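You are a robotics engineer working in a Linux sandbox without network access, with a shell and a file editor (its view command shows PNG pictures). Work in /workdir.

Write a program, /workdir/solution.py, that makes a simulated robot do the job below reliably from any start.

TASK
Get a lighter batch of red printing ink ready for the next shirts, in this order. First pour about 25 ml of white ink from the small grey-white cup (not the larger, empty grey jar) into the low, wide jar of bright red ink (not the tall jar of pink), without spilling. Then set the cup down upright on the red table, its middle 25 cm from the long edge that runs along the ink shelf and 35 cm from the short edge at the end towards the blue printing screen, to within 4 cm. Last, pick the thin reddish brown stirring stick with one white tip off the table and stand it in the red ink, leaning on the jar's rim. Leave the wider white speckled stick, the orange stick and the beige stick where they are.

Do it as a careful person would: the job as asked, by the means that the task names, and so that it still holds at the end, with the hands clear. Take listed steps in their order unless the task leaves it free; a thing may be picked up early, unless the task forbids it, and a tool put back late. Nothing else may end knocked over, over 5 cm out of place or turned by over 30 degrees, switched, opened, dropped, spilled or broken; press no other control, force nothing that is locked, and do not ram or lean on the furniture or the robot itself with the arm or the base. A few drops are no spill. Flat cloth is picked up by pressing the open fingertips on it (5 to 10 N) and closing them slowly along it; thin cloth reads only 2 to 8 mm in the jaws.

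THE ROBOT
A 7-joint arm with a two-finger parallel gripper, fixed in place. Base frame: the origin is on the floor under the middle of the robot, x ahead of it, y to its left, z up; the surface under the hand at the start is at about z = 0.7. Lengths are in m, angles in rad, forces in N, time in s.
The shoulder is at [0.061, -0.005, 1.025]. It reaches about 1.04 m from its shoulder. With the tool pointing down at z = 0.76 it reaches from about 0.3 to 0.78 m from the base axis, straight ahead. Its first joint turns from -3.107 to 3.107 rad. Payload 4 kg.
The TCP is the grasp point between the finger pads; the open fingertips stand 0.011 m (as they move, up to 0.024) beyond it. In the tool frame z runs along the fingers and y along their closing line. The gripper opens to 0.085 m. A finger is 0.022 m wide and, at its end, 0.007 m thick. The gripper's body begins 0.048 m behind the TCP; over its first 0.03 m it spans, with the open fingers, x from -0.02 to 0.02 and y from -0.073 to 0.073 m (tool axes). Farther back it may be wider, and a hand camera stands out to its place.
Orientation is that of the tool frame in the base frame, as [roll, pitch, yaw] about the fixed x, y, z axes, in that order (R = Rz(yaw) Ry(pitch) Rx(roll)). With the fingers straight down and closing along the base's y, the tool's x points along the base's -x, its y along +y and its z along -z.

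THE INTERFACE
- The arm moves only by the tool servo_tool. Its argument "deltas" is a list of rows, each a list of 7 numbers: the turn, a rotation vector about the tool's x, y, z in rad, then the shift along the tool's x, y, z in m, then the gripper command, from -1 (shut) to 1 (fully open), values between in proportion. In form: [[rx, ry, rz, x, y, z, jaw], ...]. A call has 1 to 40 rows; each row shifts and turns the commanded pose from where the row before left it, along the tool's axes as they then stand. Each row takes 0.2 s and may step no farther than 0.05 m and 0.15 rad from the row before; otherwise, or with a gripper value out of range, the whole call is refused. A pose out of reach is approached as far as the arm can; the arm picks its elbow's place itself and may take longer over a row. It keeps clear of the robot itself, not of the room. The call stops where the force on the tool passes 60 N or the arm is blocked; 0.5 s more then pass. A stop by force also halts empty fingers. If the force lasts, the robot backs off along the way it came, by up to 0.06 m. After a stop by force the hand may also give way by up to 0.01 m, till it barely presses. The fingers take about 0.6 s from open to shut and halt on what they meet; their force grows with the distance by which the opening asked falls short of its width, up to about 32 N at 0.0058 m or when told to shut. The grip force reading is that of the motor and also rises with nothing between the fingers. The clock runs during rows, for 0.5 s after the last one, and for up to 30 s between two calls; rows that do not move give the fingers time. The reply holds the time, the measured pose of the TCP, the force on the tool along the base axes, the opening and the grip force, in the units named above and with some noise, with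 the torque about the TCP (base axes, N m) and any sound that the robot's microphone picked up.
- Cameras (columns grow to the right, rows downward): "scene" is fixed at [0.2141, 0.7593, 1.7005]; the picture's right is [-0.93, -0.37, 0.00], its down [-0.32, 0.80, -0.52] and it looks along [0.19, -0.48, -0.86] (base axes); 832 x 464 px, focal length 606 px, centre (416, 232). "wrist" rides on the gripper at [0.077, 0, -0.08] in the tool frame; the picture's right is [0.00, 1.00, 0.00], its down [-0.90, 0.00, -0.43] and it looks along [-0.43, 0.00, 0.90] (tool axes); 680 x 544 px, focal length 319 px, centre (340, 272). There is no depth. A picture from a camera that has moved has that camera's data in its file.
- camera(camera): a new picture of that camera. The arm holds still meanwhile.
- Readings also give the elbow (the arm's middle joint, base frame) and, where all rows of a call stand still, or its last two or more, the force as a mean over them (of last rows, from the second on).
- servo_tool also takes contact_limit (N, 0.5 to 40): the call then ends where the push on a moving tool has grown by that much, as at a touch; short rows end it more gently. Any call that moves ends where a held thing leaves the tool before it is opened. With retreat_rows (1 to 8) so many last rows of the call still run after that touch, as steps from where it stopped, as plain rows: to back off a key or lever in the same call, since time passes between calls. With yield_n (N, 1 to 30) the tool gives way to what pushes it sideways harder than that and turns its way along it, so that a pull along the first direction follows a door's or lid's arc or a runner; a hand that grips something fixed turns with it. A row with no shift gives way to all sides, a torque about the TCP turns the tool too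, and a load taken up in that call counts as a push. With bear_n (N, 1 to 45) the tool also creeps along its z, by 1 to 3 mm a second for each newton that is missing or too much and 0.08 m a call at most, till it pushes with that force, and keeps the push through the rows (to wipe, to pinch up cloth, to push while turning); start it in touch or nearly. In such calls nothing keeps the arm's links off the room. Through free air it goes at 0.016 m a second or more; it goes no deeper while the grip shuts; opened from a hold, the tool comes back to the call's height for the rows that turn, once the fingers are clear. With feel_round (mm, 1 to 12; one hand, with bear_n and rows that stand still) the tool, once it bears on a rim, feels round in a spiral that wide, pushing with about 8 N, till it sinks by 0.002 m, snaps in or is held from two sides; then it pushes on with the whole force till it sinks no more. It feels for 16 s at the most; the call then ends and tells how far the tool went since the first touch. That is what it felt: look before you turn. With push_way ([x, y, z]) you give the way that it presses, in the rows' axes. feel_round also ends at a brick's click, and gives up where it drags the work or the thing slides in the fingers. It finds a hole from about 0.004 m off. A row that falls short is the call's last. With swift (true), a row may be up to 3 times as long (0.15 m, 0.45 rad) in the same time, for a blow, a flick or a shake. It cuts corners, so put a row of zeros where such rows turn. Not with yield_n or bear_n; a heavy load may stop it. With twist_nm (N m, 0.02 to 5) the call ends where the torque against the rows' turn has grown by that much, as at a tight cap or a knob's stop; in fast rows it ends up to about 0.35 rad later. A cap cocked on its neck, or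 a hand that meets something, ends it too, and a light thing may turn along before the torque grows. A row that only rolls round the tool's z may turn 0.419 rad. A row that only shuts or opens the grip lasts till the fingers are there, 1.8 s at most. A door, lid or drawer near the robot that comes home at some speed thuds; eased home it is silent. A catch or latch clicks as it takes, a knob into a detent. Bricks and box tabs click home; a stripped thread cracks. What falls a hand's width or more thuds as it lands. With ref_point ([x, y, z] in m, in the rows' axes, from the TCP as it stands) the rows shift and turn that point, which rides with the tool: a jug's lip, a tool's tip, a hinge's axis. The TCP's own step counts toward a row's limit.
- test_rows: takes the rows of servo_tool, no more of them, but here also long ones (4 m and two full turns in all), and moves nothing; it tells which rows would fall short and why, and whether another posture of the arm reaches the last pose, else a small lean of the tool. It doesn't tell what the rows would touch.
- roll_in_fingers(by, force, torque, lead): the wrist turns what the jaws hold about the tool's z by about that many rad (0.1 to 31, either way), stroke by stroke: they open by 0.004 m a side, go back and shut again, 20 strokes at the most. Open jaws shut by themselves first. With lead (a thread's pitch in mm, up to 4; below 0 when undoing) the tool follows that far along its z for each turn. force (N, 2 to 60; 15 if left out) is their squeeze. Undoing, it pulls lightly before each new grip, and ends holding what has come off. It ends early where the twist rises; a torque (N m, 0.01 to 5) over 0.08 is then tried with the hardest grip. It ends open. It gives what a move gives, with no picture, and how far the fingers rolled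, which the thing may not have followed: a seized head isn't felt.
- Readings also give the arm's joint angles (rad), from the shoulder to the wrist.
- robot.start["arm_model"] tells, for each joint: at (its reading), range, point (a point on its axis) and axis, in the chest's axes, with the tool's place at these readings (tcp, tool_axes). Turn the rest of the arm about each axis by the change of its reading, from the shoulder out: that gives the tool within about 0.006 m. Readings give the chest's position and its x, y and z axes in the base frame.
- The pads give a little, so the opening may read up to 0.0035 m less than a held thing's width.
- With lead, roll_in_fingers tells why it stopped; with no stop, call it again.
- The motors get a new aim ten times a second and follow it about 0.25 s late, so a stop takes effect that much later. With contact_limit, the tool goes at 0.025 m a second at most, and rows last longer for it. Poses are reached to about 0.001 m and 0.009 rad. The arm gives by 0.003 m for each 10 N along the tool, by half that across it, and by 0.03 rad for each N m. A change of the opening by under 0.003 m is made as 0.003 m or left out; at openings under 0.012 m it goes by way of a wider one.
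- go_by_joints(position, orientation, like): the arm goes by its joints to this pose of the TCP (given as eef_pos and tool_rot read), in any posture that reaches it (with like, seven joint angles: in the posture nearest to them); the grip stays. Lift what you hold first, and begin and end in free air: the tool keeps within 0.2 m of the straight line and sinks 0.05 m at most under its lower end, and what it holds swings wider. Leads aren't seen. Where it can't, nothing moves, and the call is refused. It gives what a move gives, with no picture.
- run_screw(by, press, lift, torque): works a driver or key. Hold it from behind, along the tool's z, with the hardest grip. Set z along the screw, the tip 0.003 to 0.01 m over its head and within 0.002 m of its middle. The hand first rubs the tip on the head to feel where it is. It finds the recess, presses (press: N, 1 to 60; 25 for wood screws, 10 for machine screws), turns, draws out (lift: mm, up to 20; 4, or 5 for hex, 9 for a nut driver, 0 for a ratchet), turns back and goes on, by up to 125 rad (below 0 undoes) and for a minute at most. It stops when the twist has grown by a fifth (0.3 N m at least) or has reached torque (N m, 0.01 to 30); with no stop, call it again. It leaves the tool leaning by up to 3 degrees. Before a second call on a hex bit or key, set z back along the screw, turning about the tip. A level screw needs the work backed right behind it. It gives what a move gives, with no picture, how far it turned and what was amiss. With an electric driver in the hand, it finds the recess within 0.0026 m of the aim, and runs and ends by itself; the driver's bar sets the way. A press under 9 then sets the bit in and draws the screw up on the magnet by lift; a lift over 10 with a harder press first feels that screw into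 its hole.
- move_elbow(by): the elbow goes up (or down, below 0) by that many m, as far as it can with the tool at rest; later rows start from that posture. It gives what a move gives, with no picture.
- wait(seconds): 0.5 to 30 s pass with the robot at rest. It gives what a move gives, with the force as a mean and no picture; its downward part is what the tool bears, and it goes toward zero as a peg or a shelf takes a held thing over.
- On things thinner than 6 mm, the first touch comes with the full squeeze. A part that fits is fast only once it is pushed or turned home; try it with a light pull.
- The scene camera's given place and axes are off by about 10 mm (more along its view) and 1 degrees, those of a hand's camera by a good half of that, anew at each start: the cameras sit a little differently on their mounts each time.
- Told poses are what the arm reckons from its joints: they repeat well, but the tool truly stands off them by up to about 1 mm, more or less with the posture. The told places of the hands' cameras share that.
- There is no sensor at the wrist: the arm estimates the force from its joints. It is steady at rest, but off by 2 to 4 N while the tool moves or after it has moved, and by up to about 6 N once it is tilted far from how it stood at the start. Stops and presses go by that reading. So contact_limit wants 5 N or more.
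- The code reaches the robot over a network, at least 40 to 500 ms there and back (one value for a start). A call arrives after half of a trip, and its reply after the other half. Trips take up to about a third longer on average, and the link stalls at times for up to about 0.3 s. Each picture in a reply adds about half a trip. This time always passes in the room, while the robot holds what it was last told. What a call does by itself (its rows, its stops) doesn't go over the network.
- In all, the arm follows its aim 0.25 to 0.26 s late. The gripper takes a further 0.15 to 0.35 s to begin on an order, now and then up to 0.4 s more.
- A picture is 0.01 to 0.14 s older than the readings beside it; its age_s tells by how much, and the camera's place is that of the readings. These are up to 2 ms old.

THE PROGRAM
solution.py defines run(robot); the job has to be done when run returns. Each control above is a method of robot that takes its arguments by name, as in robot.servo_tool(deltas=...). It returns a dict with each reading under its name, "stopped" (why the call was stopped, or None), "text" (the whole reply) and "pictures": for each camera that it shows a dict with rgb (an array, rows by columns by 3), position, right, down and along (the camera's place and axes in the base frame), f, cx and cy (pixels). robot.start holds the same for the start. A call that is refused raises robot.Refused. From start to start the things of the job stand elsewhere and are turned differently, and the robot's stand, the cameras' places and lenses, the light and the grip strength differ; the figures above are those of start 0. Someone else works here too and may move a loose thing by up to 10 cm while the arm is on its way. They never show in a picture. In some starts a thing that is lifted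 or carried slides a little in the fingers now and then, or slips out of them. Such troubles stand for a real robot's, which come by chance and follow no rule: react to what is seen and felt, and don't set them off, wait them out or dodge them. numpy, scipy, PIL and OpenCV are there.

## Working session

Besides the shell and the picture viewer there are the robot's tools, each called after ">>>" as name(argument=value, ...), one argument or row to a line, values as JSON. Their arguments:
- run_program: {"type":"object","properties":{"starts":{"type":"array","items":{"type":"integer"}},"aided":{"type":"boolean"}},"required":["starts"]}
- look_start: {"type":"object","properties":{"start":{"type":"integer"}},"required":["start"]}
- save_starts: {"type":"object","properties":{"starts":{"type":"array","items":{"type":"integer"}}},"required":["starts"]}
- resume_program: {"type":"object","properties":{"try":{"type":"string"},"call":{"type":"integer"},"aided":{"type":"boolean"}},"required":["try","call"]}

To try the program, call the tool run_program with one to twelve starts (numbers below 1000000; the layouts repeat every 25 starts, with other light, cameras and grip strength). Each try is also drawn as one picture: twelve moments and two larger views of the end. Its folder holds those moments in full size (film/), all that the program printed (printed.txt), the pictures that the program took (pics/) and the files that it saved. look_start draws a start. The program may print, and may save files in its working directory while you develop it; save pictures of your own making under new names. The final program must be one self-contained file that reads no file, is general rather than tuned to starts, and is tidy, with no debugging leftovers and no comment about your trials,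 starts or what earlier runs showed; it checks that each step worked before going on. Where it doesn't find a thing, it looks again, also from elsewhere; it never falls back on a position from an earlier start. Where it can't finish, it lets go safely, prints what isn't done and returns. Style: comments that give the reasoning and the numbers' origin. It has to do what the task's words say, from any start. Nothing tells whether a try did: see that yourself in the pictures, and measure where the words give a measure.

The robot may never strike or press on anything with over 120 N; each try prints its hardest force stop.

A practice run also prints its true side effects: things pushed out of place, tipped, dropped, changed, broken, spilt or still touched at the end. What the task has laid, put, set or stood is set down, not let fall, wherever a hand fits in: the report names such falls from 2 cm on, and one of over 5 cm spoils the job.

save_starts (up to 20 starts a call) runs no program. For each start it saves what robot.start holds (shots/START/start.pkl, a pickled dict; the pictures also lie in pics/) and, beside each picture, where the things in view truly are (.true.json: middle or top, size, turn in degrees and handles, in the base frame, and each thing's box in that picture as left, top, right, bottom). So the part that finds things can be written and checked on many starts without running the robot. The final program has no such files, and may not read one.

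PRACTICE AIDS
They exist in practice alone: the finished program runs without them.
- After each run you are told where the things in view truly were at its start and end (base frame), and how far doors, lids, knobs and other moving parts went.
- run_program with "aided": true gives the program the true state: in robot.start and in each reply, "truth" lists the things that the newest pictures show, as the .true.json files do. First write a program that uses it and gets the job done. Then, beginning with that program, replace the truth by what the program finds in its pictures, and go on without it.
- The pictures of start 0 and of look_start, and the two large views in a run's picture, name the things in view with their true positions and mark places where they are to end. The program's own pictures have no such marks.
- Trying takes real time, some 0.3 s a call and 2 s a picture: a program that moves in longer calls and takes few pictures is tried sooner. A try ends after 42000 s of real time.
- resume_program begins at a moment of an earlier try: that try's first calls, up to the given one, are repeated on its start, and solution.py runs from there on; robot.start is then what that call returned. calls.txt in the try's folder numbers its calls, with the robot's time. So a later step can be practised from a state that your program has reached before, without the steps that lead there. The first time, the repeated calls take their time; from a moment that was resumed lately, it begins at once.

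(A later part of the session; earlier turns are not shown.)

```bash
cd /workdir && wc -l src/*.py && cat src/a_head.py src/b_view.py
```

```text
  121 src/a_head.py
  307 src/b_view.py
  256 src/c_sense.py
  127 src/d_arm.py
  584 src/e_job.py
 1395 total
"""Pour 25 ml of white ink into the red ink, set the cup down, stand the stick in the jar.

All things are found with the hand camera. Its mounting error is solved for from several
views of the two rims, because the open jaws clear the cup by only 2 mm a side.
Lengths are in m, in the base frame, unless a name or comment says otherwise.
"""
from collections import namedtuple
from copy import copy
from functools import cached_property

import cv2
import numpy as np
from scipy import ndimage
from scipy.optimize import least_squares
from scipy.spatial.transform import Rotation

rad = np.radians
UP = np.array([0.0, 0.0, 1.0])

# From the task's words.
TABLE_Z = 0.70
DOSE_ML = 25.0
FROM_SHELF_EDGE = 0.25
FROM_SCREEN_EDGE = 0.35

# The things' own measures: outer radius of the rim and its height over the table.
Vessel = namedtuple("Vessel", "name radius height")
CUP = Vessel("cup", 0.041, 0.094)
JAR = Vessel("red jar", 0.057, 0.085)
CUP_BORE = 0.0385          # inner radius
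JAR_BORE = 0.053           # inner radius at the rim
JAR_FLOOR = 0.004          # inner floor over the table
CUP_DEPTH = 0.09           # inner floor under the rim
STICK_LENGTH = 0.215
STICK_TIP = 0.085          # length of its white part
STICK_WIDTH = 0.011
STICK_TIP_WIDTH = 0.0112   # with the paint
STICK_THICKNESS = 0.004
TABLE_TRIM = 0.012         # pale metal strip round the red top
TABLE_HANDLE = 0.013       # the carrying handle widens the outline at a short edge

Pose = namedtuple("Pose", "place axes")      # axes: a frame's x, y and z as columns


class Retry(Exception):
    """A step went wrong in a way that a fresh look and another go may mend."""


class GiveUp(Exception):
    """A step cannot be finished; the message says why."""


def unit(vector):
    return vector / np.linalg.norm(vector)


def heading(angle):
    """Level unit vectors at these angles from the base's x."""
    return np.stack([np.cos(angle), np.sin(angle), np.zeros_like(angle, float)], -1)


def bearing(vector):
    return np.arctan2(vector[1], vector[0])


def wrap(angle):
    return (angle + np.pi) % (2 * np.pi) - np.pi


def at_height(point, z):
    return np.array([point[0], point[1], z])


def level_distance(a, b):
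    return np.hypot(a[0] - b[0], a[1] - b[1])


def tool_axes(way, lean):
    """Tool axes with the camera's side towards `way`, the fingers swung that way by `lean`."""
    x = np.cos(lean) * heading(way) + np.sin(lean) * UP
    z = np.sin(lean) * heading(way) - np.cos(lean) * UP
    return np.column_stack([x, np.cross(z, x), z])


def way_of(tool):
    """The bearing of the camera's side, however the tool leans."""
    return bearing(tool.axes[:, 1]) + np.pi / 2


def turn(rotation_vector):
    return Rotation.from_rotvec(rotation_vector).as_matrix()


def tipped(towards, angle):
    """The turn that tips an upright thing over towards this bearing."""
    return turn(angle * heading(towards + np.pi / 2))


def shifted(pose, shift):
    return Pose(pose.place + shift, pose.axes)


def raised(pose, z):
    return Pose(at_height(pose.place, max(pose.place[2], z)), pose.axes)


def relative(pose, frame):
    """`pose` as seen from `frame`."""
    return Pose((pose.place - frame.place) @ frame.axes, frame.axes.T @ pose.axes)


def between(poses, step, angle):
    """The path through these poses, after the first, in steps of at most this length and angle."""
    path = []
    for start, end in zip(poses, poses[1:]):
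        shift = end.place - start.place
        twist = Rotation.from_matrix(end.axes @ start.axes.T).as_rotvec()
        count = int(max(np.linalg.norm(shift) / step, np.linalg.norm(twist) / angle) - 1e-6) + 1
        path += [Pose(start.place + share * shift, turn(share * twist) @ start.axes)
                 for share in np.arange(1, count + 1) / count]
    return path
# ---------------------------------------------------------------- pictures

class View:
    """One picture with its camera. `mount` is the camera's error (shift and turn in its own
    axes); hand views share one array, so a better estimate improves the earlier ones too."""

    def __init__(self, picture, mount):
        self.rgb = np.asarray(picture["rgb"], np.float32)
        self.told_place = np.array(picture["position"], float)
        axes = np.column_stack([picture["right"], picture["down"], picture["along"]])
        self.told_axes = Rotation.from_matrix(axes).as_matrix()
        self.focal = picture["f"]
        self.middle = np.array([picture["cx"], picture["cy"]]) - 0.5
        self.mount = mount
        self.open = np.ones(self.rgb.shape[:2], np.float32)   # 0 where the hand is in the way

    def pose(self, mount=None):
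        mount = self.mount if mount is None else mount
        return (self.told_place + self.told_axes @ mount[:3],
                self.told_axes @ Rotation.from_rotvec(mount[3:]).as_matrix())

    def seen_from(self, frame):
        """The same picture, with its camera's place given in this frame."""
        other = copy(self)
        other.told_place, other.told_axes = relative(Pose(self.told_place, self.told_axes), frame)
        return other

    def project(self, points):
        place, axes = self.pose()
        local = (points - place) @ axes
        return self.middle + self.focal * local[..., :2] / np.maximum(local[..., 2:], 1e-3)

    def rays(self, pixels, mount=None):
        place, axes = self.pose(mount)
        flat = (pixels - self.middle) / self.focal
        return place, np.concatenate([flat, np.ones_like(flat[..., :1])], -1) @ axes.T

    def cast(self, pixels, z, mount=None):
        """Where these pixels' rays meet the level plane at height z."""
        place, rays = self.rays(pixels, mount)
        return place + rays * (z - place[2]) / np.minimum(rays[..., 2:], -1e-3)

    def sample(self, image, points):
        """The image at a two-dimensional array of points; 0 outside the picture."""
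        pixels = np.clip(self.project(points), -9, 9999).astype(np.float32)
        return cv2.remap(image, pixels, None, cv2.INTER_LINEAR)

    def sees(self, points):
        return self.sample(self.open, points) > 0.99

    def hide(self, points):
        """Mark the outline of these points as covered."""
        pixels = np.clip(self.project(points), -3000, 3000).astype(np.int32)
        cv2.fillConvexPoly(self.open, cv2.convexHull(pixels), 0)

    @cached_property
    def tints(self):
        """Redness and yellowness as logarithms of colour ratios, which shade leaves alone."""
        red, green, blue = np.log(cv2.GaussianBlur(self.rgb, (0, 0), 0.7) + 1).transpose(2, 0, 1)
        return red - (green + blue) / 2, green - blue

    def table_mask(self):
        # The red top has redness 0.6 to 1.25 (less in glare) and yellowness near 0.13 of that.
        # Red ink is far redder, pink has negative yellowness, wood and orange have much more.
        redness, yellowness = self.tints
        excess = yellowness - 0.13 * redness
        mask = (redness > 0.35) & (redness < 1.45) & (excess > -0.1) & (excess < 0.2)
        return (mask & (self.rgb[..., 0] > 40)).astype(np.float32)


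def level_grid(middle, half, cell, z, axes=np.eye(3)):
    """Points of a level grid; its first index runs along axes[0], its second along axes[1]."""
    first, second = (np.arange(-h, h + cell / 2, cell) for h in np.broadcast_to(half, 2))
    return at_height(middle, z) + first[:, None, None] * axes[0] + second[None, :, None] * axes[1]


def disk(radius):
    return cv2.getStructuringElement(cv2.MORPH_ELLIPSE, (2 * radius + 1, 2 * radius + 1))


def correlate(image, kernel):
    return cv2.filter2D(image.astype(np.float32), -1, kernel.astype(np.float32),
                        borderType=cv2.BORDER_CONSTANT)


# ---------------------------------------------------------------- the table

class Table:
    """The red top as a rectangle. axes[0] runs along it, axes[1] across it away from the robot."""

    def __init__(self, views):
        cell = 0.005
        grid = level_grid(np.zeros(2), 1.3, cell, TABLE_Z)
        red, outline = np.zeros((2, *grid.shape[:2]), bool)
        for view in views:
            # In one picture the trim parts the top from other reddish things, which are
            # narrower than 7 cm or cover less than 20 by 20 cm.
            mask = (view.sample(view.table_mask(), grid) > 0.5).astype(np.uint8)
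            labels, _ = ndimage.label(cv2.morphologyEx(mask, cv2.MORPH_OPEN, disk(7)))
            top = (labels > 0) & (np.bincount(labels.ravel())[labels] * cell ** 2 > 0.04)
            red |= top
            outline |= top & ~ndimage.binary_erosion(top) & ndimage.binary_erosion(view.sees(grid), disk(3))
        if not red.any():
            raise Retry("the red table is not in view")
        points = grid[red]

        def sharpness(angle):
            """Seen along the table's edges, the outline's points pile up."""
            offsets = grid[outline] @ heading(angle + np.array([0, np.pi / 2])).T
            piles = [np.histogram(each, np.arange(-2, 2, 0.001))[0].astype(float) for each in offsets.T]
            return (ndimage.gaussian_filter1d(piles, 4) ** 2).sum()

        def spans(angle):
            low, high = np.percentile(points @ heading(angle + np.array([0, np.pi / 2])).T,
                                      [0.2, 99.8], axis=0)
            return low - TABLE_TRIM, high + TABLE_TRIM

        angle = max(rad(np.arange(0, 90, 0.25)), key=sharpness)
        low, high = spans(angle)
        if (high - low)[1] > (high - low)[0]:
            angle += np.pi / 2
        if points.mean(0) @ heading(angle + np.pi / 2) < 0:
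            angle += np.pi
        low, high = spans(angle)
        self.axes = heading(angle + np.array([0, np.pi / 2]))
        self.middle = at_height((low + high) / 2 @ self.axes, TABLE_Z)
        self.half = (high - low) / 2
        self.direction = bearing(np.median(points, axis=0))

    def point(self, along, across):
        return self.middle + along * self.axes[0] + across * self.axes[1]

    def settle_edge(self, views, axis, side):
        """Move one edge to where red gives way to the pale trim; False if no view shows that."""
        outward, sideways = side * self.axes[axis], self.axes[1 - axis]
        cell, reach = 0.002, 0.12
        grid = level_grid(self.middle + self.half[axis] * outward,
                          (reach, self.half[1 - axis] - 0.06), cell, TABLE_Z, (outward, sideways))
        steps = np.zeros(grid.shape[:2], bool)
        for view in views:
            red = view.sample(view.table_mask(), grid) > 0.5
            pale = view.sees(grid) & (view.sample(view.tints[0], grid) < 0.25)
            green = view.sample(view.rgb[..., 1], grid)
            steps[3:-2] |= red[:-5] & red[2:-3] & ~red[3:-2] & pale[5:] & (green[5:] > 1.3 * green[:-5])
        length = ndimage.maximum_filter1d(steps, 3, axis=0).sum(1) * cell
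        if length.max() < 0.15:        # a jar's outline never runs straight for that long
            return False
        shift = length.argmax() * cell - reach + TABLE_TRIM
        self.half[axis] += shift / 2
        self.middle = self.middle + outward * shift / 2
        return True

    def screen_end(self, views):
        """+1 or -1: the end of axes[0] with the printing screen, a large even patch of sky
        blue (the blue jar is darker, the floor greyer, the rags are ragged); 0 if unseen."""
        best, end = 0, 0
        for view in views:
            redness, yellowness = view.tints
            green = cv2.GaussianBlur(view.rgb[..., 1], (0, 0), 1)
            rough = cv2.blur(abs(green - cv2.GaussianBlur(green, (0, 0), 2)), (7, 7))
            blue = (redness < -0.17) & (redness > -0.8) & (yellowness < -0.02) & (yellowness > -0.4)
            blue = (blue & (green > 70) & (rough < 0.015 * green)).astype(np.uint8)
            labels, count = ndimage.label(cv2.morphologyEx(blue, cv2.MORPH_OPEN, disk(5)))
            for label in range(1, count + 1):
                pixels = np.argwhere(labels == label)[:, ::-1]
                along = (view.cast(pixels.mean(0), TABLE_Z) - self.middle) @ self.axes[0]
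                if len(pixels) > max(best, 600) and abs(along) > self.half[0]:
                    best, end = len(pixels), int(np.sign(along))
        return end


# ---------------------------------------------------------------- rims

def rim_scores(view, vessel, grid, cell):
    """For each grid point, how well the vessel's mouth fits there (0 to 1), and the share of
    its rim that is in sight. It needs edges along a ring of its radius, and its colour inside."""
    patch = np.log(view.sample(view.rgb, grid) + 30)
    seen = cv2.erode(view.sees(grid).astype(np.uint8), disk(1))
    first, second = (ndimage.gaussian_filter(patch, (1, 1, 0), order=order)
                     for order in ((1, 0, 0), (0, 1, 0)))
    # Doubling the edge's angle makes light-to-dark and dark-to-light count alike.
    twice = ((first + 1j * second) ** 2).sum(-1) / ((first ** 2 + second ** 2).sum(-1) + 0.03 ** 2)
    reach = int(vessel.radius / cell) + 3
    steps = np.arange(-reach, reach + 1) * cell
    offsets = steps[:, None] + 1j * steps[None]
    ring = np.exp(-0.5 * ((abs(offsets) - vessel.radius) / 0.0015) ** 2)
    ring /= ring.sum()
    share = correlate(seen, ring)
    edges = (correlate(twice.real * seen, ring * np.cos(2 * np.angle(offsets)))
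             + correlate(twice.imag * seen, ring * np.sin(2 * np.angle(offsets))))

    inside = abs(offsets) < vessel.radius - 0.004

    def part(colour):
        return (correlate(view.sample(colour.astype(np.float32), grid) * seen, inside)
                / (correlate(seen, inside) + 1))

    redness, yellowness = view.tints
    if vessel is CUP:
        colour = part((abs(redness) < 0.2) & (abs(yellowness) < 0.15) & (view.rgb[..., 1] > 45)) ** 2
    else:
        # Glare and white ink may bleach much of the red ink. The jar's inner wall has a
        # redness over 2.1, which nothing in the pink jar reaches.
        red = yellowness < 0.12
        colour = (np.minimum(part(red & (redness > 1.2)) / 0.35, 1)
                  * np.minimum(0.4 + part(red & (redness > 2.1)) / 0.1, 1))
    return np.clip(edges, 0, 1) / np.maximum(share, 0.5) * colour, share


def rim_candidates(views, vessel, middle, half, axes=np.eye(3)):
    """Likely places of the rim's middle, best first. Only at its true height do views agree."""
    cell = 0.002
    grid = level_grid(middle, np.add(half, vessel.radius), cell, TABLE_Z + vessel.height, axes)
    total, weight = 0, 0.3
    for view in views:
        score, share = rim_scores(view, vessel, grid, cell)
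        # Until the camera's mounting error is known, views may disagree by about 1 cm.
        slack = disk(5 if len(views) > 1 else 0)
        total, weight = total + cv2.dilate(score, slack) * (share > 0.6), weight + (share > 0.6)
    score = cv2.GaussianBlur((total / weight).astype(np.float32), (0, 0), 2 if len(views) > 1 else 0.5)
    peaks = np.argwhere((score == ndimage.maximum_filter(score, 41)) & (score > 0.15))
    return [(score[i, j], grid[i, j]) for i, j in sorted(peaks, key=lambda p: -score[tuple(p)])[:3]]


def rim_contrast(view, vessel):
    """An image in which the rim is brighter than whatever lies behind it."""
    red, green, blue = view.rgb.transpose(2, 0, 1)
    return (green + blue) / 2 if vessel is CUP else red - green / 2


def strongest_fall(view, image, points):
    """Along each row of points, the pixel where the image falls most steeply, and how steeply."""
    fall = -ndimage.gaussian_filter1d(view.sample(image, points), 3, axis=1, order=1)
    index = fall.argmax(1)
    rows = np.arange(len(points))
    return view.project(points[rows, index]), fall[rows, index]


Rim = namedtuple("Rim", "view pixels middle radius")


def trace_rim(view, vessel, guess):
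    """Fit the rim's outer edge near `guess`, at its height; None if no clean circle is there."""
    circle = np.array([guess[0], guess[1], vessel.radius])
    for width in (0.006, 0.003):
        middle = at_height(circle, guess[2])
        outward = heading(rad(np.arange(0, 360, 3.0)))
        # Where the camera looks at the outer wall, the rim has no clean outline.
        outward = outward[outward @ (view.pose()[0] - middle) < vessel.radius + 0.01]
        points = middle + (circle[2] + np.linspace(-width, width, 61))[:, None] * outward[:, None]
        points = points[view.sees(points).all(1)]
        if len(points) < 35:
            return None
        pixels, _ = strongest_fall(view, rim_contrast(view, vessel), points)
        found = view.cast(pixels, guess[2])[:, :2]

        def misses(c):
            return np.append(np.linalg.norm(found - c[:2], axis=1) - c[2], c[2] - vessel.radius)

        circle = least_squares(misses, circle, loss="cauchy", f_scale=0.0005).x
    good = abs(misses(circle)[:-1]) < 0.0008
    if good.mean() < 0.6 or abs(circle[2] / vessel.radius - 1) > 0.1:
        return None
    return Rim(view, pixels[good], at_height(circle, guess[2]), circle[2])


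def find_rim(view, vessel, near, half=0.13):
    """The rim within `half` of `near`; the default covers a thing that was moved by 10 cm."""
    for score, place in rim_candidates([view], vessel, near, half):
        rim = trace_rim(view, vessel, at_height(place, near[2])) if score > 0.25 else None
        if rim:
            return rim
    return None


def solve_mount(sightings):
    """The hand camera's mounting error, from each vessel's rims as seen from several sides.
    Returns it, and for each vessel its rim's middle and the median miss of each sighting."""
    def misses(x):
        return {vessel: [np.linalg.norm((rim.view.cast(rim.pixels, c[2], x[:6]) - c[:3])[:, :2], axis=1) - c[3]
                         for rim in rims]
                for (vessel, rims), c in zip(sightings.items(), x[6:].reshape(-1, 4))}

    start = np.concatenate([np.zeros(6)] + [[*rims[-1].middle[:2], TABLE_Z + vessel.height, vessel.radius]
                                            for vessel, rims in sightings.items()])
    # The told error is some 6 mm and 0.6 degrees; an edge point is good to about 0.4 mm.
    spread = np.array([0.006] * 3 + [0.012] * 3 + [1, 1, 0.0003, 0.001] * len(sightings))
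    x = least_squares(lambda x: np.concatenate(sum(misses(x).values(), []) + [0.0004 * (x - start) / spread]),
                      start, loss="soft_l1", f_scale=0.0004, x_scale=0.001).x
    return (x[:6], dict(zip(sightings, x[6:].reshape(-1, 4)[:, :3])),
            {vessel: [np.median(abs(m)) for m in each] for vessel, each in misses(x).items()})


def hide_hand(view, place, axes, opening):
    """Mark the fingers and the palm in a hand view, from the gripper's told measures."""
    def box(half_x, ys, z):
        return [(x, y, z) for x in (-half_x, half_x) for y in ys]

    tip = 0.026 - 0.15 * opening
    parts = [box(0.023, (-0.075, 0.075), -0.046) + box(0.023, (-0.075, 0.075), -0.06)]
    for side in (-1, 1):
        parts.append(box(0.013, side * (opening / 2 + np.array([-0.002, 0.01])), tip)
                     + box(0.021, side * (opening / 2 + np.array([-0.008, 0.035])), -0.04))
    for part in parts:
        view.hide(place + np.array(part) @ axes.T)
```

```bash
cd /workdir && cat src/c_sense.py
```

```text
# ---------------------------------------------------------------- the held cup and its ink

# A cup that is held at a tilt for DRAIN_TIME keeps a certain volume, however full it was. That
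# is 110 ml at `tilt`, and 1 ml less for each `per_ml` more. Plain geometry gives 63 degrees
# and 0.16; ink heaps up behind the lip, the more so if it is a paste that films the wall.
Ink = namedtuple("Ink", "tilt per_ml")
PASTE = Ink(rad(76.9), rad(0.227))
RUNNY = Ink(rad(70.8), rad(0.17))
DRAIN_TIME = 10.0
ML_PER_DEPTH = 1e6 * np.pi * CUP_BORE ** 2
RING_DEPTH = 0.086         # the dark ring round the bare floor begins this far under the rim


def circle_through(view, pixels, radius, middle, free=np.eye(3)):
    """Move a level circle's middle along the `free` directions until most of these pixels lie
    on it. Returns the middle and the share of the pixels that do."""
    def misses(shift):
        trial = middle + shift @ free
        return np.linalg.norm((view.cast(pixels, trial[2]) - trial)[:, :2], axis=1) - radius

    shift = np.zeros(len(free))
    for slack in (0.001, 0.0002):
        shift = least_squares(misses, shift, loss="cauchy", f_scale=slack, x_scale=0.001).x
    return middle + shift @ free, np.mean(abs(misses(shift)) < 0.0004)


def held_rim(view, up):
    """The middle of the rim, in a view from the cup's reckoned frame; None if unclear. The palm
    hides its rear, and ink its lowest part. It has a strong outer edge and a faint inner one."""
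    image = np.log(cv2.GaussianBlur(view.rgb, (0, 0), 0.7) + 30)
    outward = heading(rad(np.arange(-140, 141, 3.0)))
    outward = outward[outward @ up > -0.8]
    middles = np.mgrid[-16:17, -4:5, -32:9:2].reshape(3, -1).T * 0.0005
    score = 0
    for radius, contrast in ((CUP.radius, 0.4), (CUP_BORE, 0.1)):
        inside, outside = (view.sample(image, middles[:, None] + (radius + offset) * outward)
                           for offset in (-0.0006, 0.0006))
        score += np.tanh(np.linalg.norm(outside - inside, axis=-1) / contrast).mean(1)
    middle = middles[score.argmax()]
    points = middle + (CUP.radius + np.linspace(-0.0015, 0.0015, 31))[:, None] * outward[:, None]
    slope = ndimage.gaussian_filter1d(view.sample(view.rgb, points), 3, axis=1, order=1)
    edge = points[np.arange(len(points)), np.linalg.norm(slope, axis=-1).argmax(1)]
    middle, fit = circle_through(view, view.project(edge), CUP.radius, middle)
    return middle if fit > 0.5 else None


def wall_ends(view, rim, bearings):
    """Going down the cup's inner wall at these bearings: the pixels of the first sharp edge, and
    whether the picture turns brighter there. Shading changes slowly, so a median takes it out."""
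    outward, deep = heading(bearings), rim - 0.06 * UP
    start = view.cast(view.project(rim + CUP_BORE * outward - 0.025 * UP), deep[2])
    steps = (deep + 0.02 * outward - start) / 240
    points = start[:, None] + np.arange(240)[:, None] * steps[:, None]
    image = view.sample(cv2.GaussianBlur(view.rgb.mean(-1), (0, 0), 0.8), points)
    slope = np.gradient(ndimage.gaussian_filter(image, 1.5), axis=1) / (image + 20)
    slope = (slope - ndimage.median_filter(slope, (1, 41))) / np.linalg.norm(steps, axis=1)[:, None]
    edges = (abs(slope) == ndimage.maximum_filter1d(abs(slope), 7)) & (abs(slope) > 60)     # 6 % a mm
    first = np.arange(len(edges)), edges.argmax(1)
    return view.project(points[first]), slope[first][edges.any(1)] > 0


def ink_level(view, rim, up):
    """The middle of the ink's surface in the upright cup, and its ml; Nones if unclear."""
    pixels, _ = wall_ends(view, rim, rad(np.arange(0, 360, 1.0)))
    middle, fit = circle_through(view, pixels, CUP_BORE, rim - 0.06 * UP)
    return (middle, ML_PER_DEPTH * (CUP_DEPTH - rim[2] + middle[2])) if fit > 0.6 else (None, None)


def ink_mark(view, rim, up, fill):
    """The middle of a circle on the tipped cup's upper wall, and the kind of ink. A paste leaves
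    a bright film up to its old level; runny ink bares a dark ring round the floor."""
    pixels, brighter = wall_ends(view, rim, bearing(up) + rad(np.arange(-45, 46, 1.0)))
    ink = PASTE if 2 * brighter.sum() > len(brighter) else RUNNY
    depth = CUP_DEPTH - fill / ML_PER_DEPTH if ink is PASTE else RING_DEPTH
    middle, fit = circle_through(view, pixels, CUP_BORE, rim - depth * UP, np.eye(3)[:1])
    return (middle, ink) if fit > 0.3 else (None, None)


def seat_of_cup(view, cup, inner_circle):
    """The held cup's true frame, from its reckoned one, and what else `inner_circle` tells.
    The rim gives its place; a circle deep inside, how far it has swung between the pads."""
    for _ in range(3):
        local, up = view.seen_from(cup), UP @ cup.axes
        rim = held_rim(local, up)
        if rim is None:
            return None, None
        inner, finding = inner_circle(local, rim, up)
        swing = 0 if inner is None else np.arctan2(inner[0] - rim[0], rim[2] - inner[2])
        cup = Pose(cup.place + cup.axes @ rim, cup.axes @ turn([0, -swing, 0]))
        if abs(swing) < rad(0.5):
            break
    return cup, finding


def white_share(view, rim):
    """How much of the jar's mouth shows white ink. Red ink has a redness near 2, white near 0."""
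    grid = level_grid(rim, JAR_BORE, 0.001, rim[2])
    mouth = (np.linalg.norm(grid - rim, axis=-1) < JAR_BORE - 0.008) & view.sees(grid)
    return (mouth & (view.sample(view.tints[0], grid) < 1)).sum() / (mouth.sum() + 1)


def jar_match(view, rim):
    """How well the jar's mouth fits this place, where too little of it is in sight for a circle:
    the share of ink red just inside the rim, less that just outside. The table is less red."""
    outward = heading(rad(np.arange(0, 360, 3.0)))
    rings = rim + np.array([JAR_BORE - 0.005, JAR.radius + 0.008])[:, None, None] * outward
    seen = view.sees(rings)
    inside, outside = ((view.sample(view.tints[0], rings) > 1.3) & seen).sum(1) / (seen.sum(1) + 1)
    return inside - outside


# ---------------------------------------------------------------- the stick

# Foot near the far wall, shaft on the near rim: 0.12 m of the stick lie inside the jar, which
# is more than half, so it rests. The grip has to be outside of the jar.
STICK_FOOT = 0.036
STICK_SLOPE = np.arctan2(JAR.height - JAR_FLOOR, STICK_FOOT + JAR_BORE)
STICK_GRIP = 0.16          # from the end of the white tip
STICK_PIVOT = STICK_GRIP + 0.011       # it sags about the pads' rear edge


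def strip_contrast(view, starts, ends):
    """For each strip from start to end, how much more green it reflects than its two sides
    (a log ratio), and its redness. The reddish brown wood is twice as green as the table."""
    starts, ends = np.atleast_2d(starts, ends)
    points = starts[:, None] + np.linspace(0, 1, 25)[:, None] * (ends - starts)[:, None]
    across = np.cross(ends - starts, UP)[:, None]
    across *= STICK_WIDTH / np.linalg.norm(across, axis=-1, keepdims=True)
    green = np.log(cv2.GaussianBlur(view.rgb[..., 1], (0, 0), 0.7) + 10)
    left, inner_left, inner_right, right = (view.sample(green, points + share * across)
                                            for share in (-0.85, -0.2, 0.2, 0.85))
    contrast = np.minimum(inner_left, inner_right) - np.maximum(left, right)
    return (np.median(contrast * view.sees(points), axis=1),
            np.median(view.sample(view.tints[0], points), axis=1))


def looks_brown(contrast, redness):
    return (contrast > 0.12) & (redness > 0.3) & (redness < 1.1)


def find_stick(view, middle, half, axes=np.eye(3)):
    """The stick lying on the table, as a frame at the end of its white tip with x pointing out
    of that end; None if unseen. The speckled stick is twice as wide and has no brown part."""
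    cell, top = 0.001, TABLE_Z + STICK_THICKNESS
    grid = level_grid(middle, half, cell, top, axes)
    green = view.sample(view.rgb[..., 1], grid)
    pale = (green > 120) & (view.sample(view.tints[0], grid) < 0.22) & view.sees(grid)
    labels, _ = ndimage.label(pale)
    for label, box in enumerate(ndimage.find_objects(labels), 1):
        points = grid[box][labels[box] == label]
        if not 0.5 < len(points) * cell ** 2 / (STICK_TIP * STICK_WIDTH) < 1.5:
            continue
        centre = points.mean(0)
        line = np.linalg.eigh(np.cov(points.T))[1][:, -1]
        if abs(np.ptp(points @ line) - STICK_TIP) > 0.012:
            continue
        for way in (bearing(line), bearing(-line)):
            tip = centre + np.ptp(points @ line) / 2 * heading(way)
            # The brown part has to carry on behind the white; it also sharpens the direction.
            ways = way + rad(np.arange(-4, 4.1, 0.25))
            contrast, redness = strip_contrast(view, centre - 0.05 * heading(ways),
                                               centre - 0.14 * heading(ways))
            if looks_brown(contrast, redness).any():
                way = np.average(ways, weights=np.maximum(contrast - contrast.max() / 2, 0))
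                return Pose(at_height(tip, TABLE_Z), turn(way * UP))
    return None


def stick_lies_at(view, stick):
    """Whether the stick lies within about 7 mm of this frame, judged by the piece that the
    camera sees from just over the grip: where the brown wood turns white."""
    ahead = stick.axes[:, 0]
    marks = (stick.place - STICK_TIP * ahead + STICK_THICKNESS * UP
             + np.linspace(-0.005, 0.005, 11)[:, None] * stick.axes[:, 1])
    brown = looks_brown(*strip_contrast(view, marks - 0.003 * ahead, marks - 0.011 * ahead))
    contrast, redness = strip_contrast(view, marks + 0.003 * ahead, marks + 0.011 * ahead)
    return bool((brown & (contrast > 0.5) & (redness < 0.22)).any())


def stick_sag(view):
    """How far the held stick has pivoted down between the pads, in a view from its reckoned frame;
    0 if unclear. Its white part looks the narrower, the farther it has sunk from the camera."""
    cell, marks = 0.0001, np.array([0.013 - STICK_TIP, 0])
    green = view.sample(view.rgb[..., 1], level_grid(marks, (0.007, 0.01), cell, STICK_THICKNESS))
    slope = ndimage.gaussian_filter1d(green, 5, axis=1, order=1)
    low, width, high = np.percentile(slope.argmin(1) - slope.argmax(1), [25, 50, 75]) * cell
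    if high - low > 0.0006 or not 0.7 < width / STICK_TIP_WIDTH < 1.15:
        return 0.0
    sunk = (view.pose()[0][2] - STICK_THICKNESS) * (STICK_TIP_WIDTH / width - 1)
    return np.arctan2(sunk, marks[0] + STICK_PIVOT)


def stick_leans_in(view, rim, way):
    """Whether the stick, its foot towards `way`, rises from the ink, covers the jar's red wall and
    goes on over the rim. Beside it there may be glare inside, and anything at all outside."""
    side, skew = (a.ravel() for a in np.meshgrid(way + np.pi + rad(np.arange(-30, 31, 1.0)),
                                                 rad(np.arange(-30, 31, 2.0))))
    rest = rim + JAR_BORE * heading(side) + STICK_THICKNESS * UP
    rising = np.cos(STICK_SLOPE) * heading(side + skew) + np.sin(STICK_SLOPE) * UP
    inside, on_wall, outside = (strip_contrast(view, rest + start * rising, rest + end * rising)
                                for start, end in ((-0.03, -0.01), (-0.008, 0.002), (0.005, 0.06)))
    return bool((looks_brown(1, inside[1]) & looks_brown(*on_wall)
                 & looks_brown(abs(outside[0]), outside[1])).any())


# ---------------------------------------------------------------- free space

class Room:
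    """How far points are from the things on the table. A spot is free if some picture shows
    the red top behind it."""

    CELL = 0.01
    TALLEST = 0.25

    def __init__(self, table, views, left_out):
        flat = level_grid(table.middle, table.half + 0.15, self.CELL, TABLE_Z, table.axes)
        levels = np.arange(45)
        spots = flat.reshape(-1, 1, 3) + self.CELL * levels[:, None] * UP
        free = np.tile(levels * self.CELL >= self.TALLEST, (len(spots), 1))
        for view in views:
            red = cv2.medianBlur((view.table_mask() > 0).astype(np.uint8), 5)
            margin = view.sample(cv2.distanceTransform(red, cv2.DIST_L2, 3), spots)
            place, axes = view.pose()
            free |= margin * ((spots - place) @ axes[:, 2]) / view.focal > self.CELL / 2
        taken = ~free.reshape(*flat.shape[:2], -1)
        for middle, radius in left_out:
            taken[np.linalg.norm((flat - middle)[..., :2], axis=-1) < radius + 0.02] = False
        offsets = (flat - table.middle) @ table.axes.T
        taken &= (abs(offsets) < table.half - 0.02).all(-1)[..., None]

        # No picture clears the space right over a thing's middle, so each thing gets the
        # height of the lowest quarter of its columns. Jars widen by a cell on the way up.
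        columns = np.logical_and.accumulate(taken, axis=2).sum(2)
        things, count = ndimage.label(ndimage.binary_opening(columns > 0, disk(2)))
        tops = np.array([0] + [np.percentile(columns[things == n], 25) for n in range(1, count + 1)])
        solid = levels < ndimage.grey_dilation(tops[things], size=3)[..., None]

        # Sticks lean up to 7 cm out of jars; they hang together with them, lower than 15 cm.
        tall = solid[..., 8]
        near = ndimage.binary_dilation(tall, disk(7))[..., None] & (levels > 5) & (levels < 15)
        solid = ndimage.binary_propagation(solid & tall[..., None], np.ones((3, 3, 3)), taken & near) | solid
        solid[offsets[..., 1] > table.half[1]] = True        # the shelf's side
        self.distance = ndimage.distance_transform_edt(~solid) * self.CELL
        self.corner, self.axes = flat[0, 0], np.vstack([table.axes, UP])

    def gap(self, points):
        cells = (points - self.corner) @ self.axes.T / self.CELL
        return ndimage.map_coordinates(self.distance, np.moveaxis(cells, -1, 0), order=1,
                                       mode="nearest")


def vessel_gap(points, vessel, rim):
    beside = np.linalg.norm((points - rim)[..., :2], axis=-1) - vessel.radius
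    return np.hypot(np.maximum(beside, 0), np.maximum(points[..., 2] - rim[2], 0))
```

```bash
cd /workdir && cat src/d_arm.py
```

```text
# ---------------------------------------------------------------- the arm

# The hand, its camera and the wrist as balls (x, y, z, radius) in the tool's frame.
HAND = np.array(
    [(x, side * y, z, r) for side in (-1, 1) for x, y, z, r in (
        (0, 0.047, 0, 0.013), (0, 0.048, -0.018, 0.014), (0, 0.054, -0.04, 0.02),
        (0, 0.05, -0.065, 0.025), (0.058, 0.028, -0.16, 0.03))]
    + [(0, 0, -0.08, 0.036), (0, 0, -0.115, 0.042), (0.08, 0, -0.09, 0.033), (0.055, 0, -0.125, 0.03)]
    + [(0, 0, z, 0.05) for z in (-0.16, -0.21, -0.26, -0.31)])
CAMERA = np.array([0.077, 0, -0.08])
CAMERA_LEAN = rad(25.5)        # the camera looks straight down when the tool leans by this much
FULL_OPENING = 0.085


class Arm:
    """Moves the tool along poses of the base frame, and takes the hand's pictures."""

    def __init__(self, robot):
        self.robot = robot
        self.jaw = 1.0
        self.mount = np.zeros(6)
        self.read(robot.start)
        model, chest = robot.start["arm_model"], np.array(robot.start["chest position"])
        points = np.array(model["point"])
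        self.shoulder = chest + points[1]
        self.hand_length = np.linalg.norm(points[5] - model["tcp"])

    def read(self, reply):
        self.reply = reply
        self.pose = Pose(np.array(reply["eef_pos"]),
                         Rotation.from_euler("xyz", reply["tool_rot"]).as_matrix())
        self.opening = reply["gripper_width"]
        return reply

    def rows(self, poses, step, angle, start=None):
        """Rows through these poses, from the measured pose unless `start` tells the commanded one."""
        path = [start or self.pose] + between([start or self.pose, *poses], step, angle)
        steps = [relative(end, start) for start, end in zip(path, path[1:])]
        return [[*Rotation.from_matrix(s.axes).as_rotvec().tolist(), *s.place.tolist(), self.jaw]
                for s in steps]

    def run_rows(self, rows, **options):
        """Why the rows ended early; None if they all ran."""
        for first in range(0, len(rows), 40):
            reply = self.read(self.robot.servo_tool(deltas=rows[first:first + 40], **options))
            if reply["stopped"] or "out of reach" in reply["text"]:
                return reply["stopped"] or "out of reach"
        return None

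    def move(self, poses, step=0.02, angle=0.1, start=None):
        """Move through free air; a row of 0.2 s covers `step` and `angle` at the most."""
        reason = self.run_rows(self.rows(poses, step, angle, start))
        if reason:
            raise Retry(f"the arm did not get there ({reason})")

    def feel(self, poses, force=10, step=0.005):
        """Move slowly, and stop at a touch; True if there was one. The force reading wanders
        by up to 4 N while the arm moves, so the limit has to lie above that."""
        reason = self.run_rows(self.rows(poses, step, 0.05), contact_limit=force)
        if reason and "force" not in reason:
            raise Retry(f"the arm did not get there ({reason})")
        return bool(reason)

    def rise(self, z):
        """Straight up to this height, or as far as the arm reaches."""
        if self.pose.place[2] < z - 0.005:
            self.run_rows(self.rows([raised(self.pose, z)], 0.02, 0.1))

    def reaches(self, poses):
        rows = self.rows(poses, 1.0, 0.6)
        try:
            return "every row is in reach" in self.robot.test_rows(deltas=rows)["text"]
        except self.robot.Refused:
            return False

    def stretch(self, poses):
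        """How far the wrist leaves the range in which the elbow is comfortably bent."""
        spans = np.array([np.linalg.norm(p.place - self.hand_length * p.axes[:, 2] - self.shoulder)
                          for p in poses])
        return max(0, spans.max() - 0.66, 0.33 - spans.min())

    def sweep(self, start, end):
        """Poses from `start` to `end` on an arc round the base. The hand turns so that its
        camera passes on the far side, because the last joint's stop lies on the near side."""
        azimuths = np.array([bearing(start.place), bearing(end.place)])
        azimuths[1] = azimuths[0] + wrap(azimuths[1] - azimuths[0])
        ways = np.array([way_of(start), way_of(end)])
        wound = np.array([np.clip(self.reply["joint angles"][6], -1, 1), 0])
        swing = np.diff(azimuths + wound + wrap(ways - azimuths - wound))[0]
        around = azimuths[1] - azimuths[0]
        unswung = Pose(turn(-around * UP) @ end.place, turn(-swing * UP) @ end.axes)
        rest = Rotation.from_matrix(unswung.axes @ start.axes.T).as_rotvec()
        count = int(max(abs(swing), abs(around), np.linalg.norm(rest)) / 0.5) + 1
        return [Pose(turn(s * around * UP) @ (start.place + s * (unswung.place - start.place)),
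                     turn(s * swing * UP) @ turn(s * rest) @ start.axes)
                for s in np.arange(count + 1) / count]

    def jump(self, pose):
        """Go to `pose` by the joints, with the elbow up and the wrist unwound; False if the arm
        cannot. The tool may sink by 5 cm on the way, so this is for high over the table."""
        azimuth = bearing(pose.place)
        like = [azimuth, 0.3, 0, 1.5, 0, 1.1, wrap(way_of(pose) - azimuth)]
        try:
            reply = self.robot.go_by_joints(
                position=pose.place.tolist(), like=np.array(like).tolist(),
                orientation=Rotation.from_matrix(pose.axes).as_euler("xyz").tolist())
        except self.robot.Refused:
            return False
        return not self.read(reply)["stopped"]

    def grip(self, opening):
        self.jaw = 2 * opening / FULL_OPENING - 1
        self.run_rows([[0] * 6 + [self.jaw]])
        self.wait(0.5)

    def wait(self, seconds):
        return self.read(self.robot.wait(seconds=seconds))

    def view(self, picture):
        view = View(picture, self.mount)
        hide_hand(view, *self.pose, self.opening)
        return view

    def look(self):
        return self.view(self.robot.camera(camera="wrist")["pictures"]["wrist"])
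```

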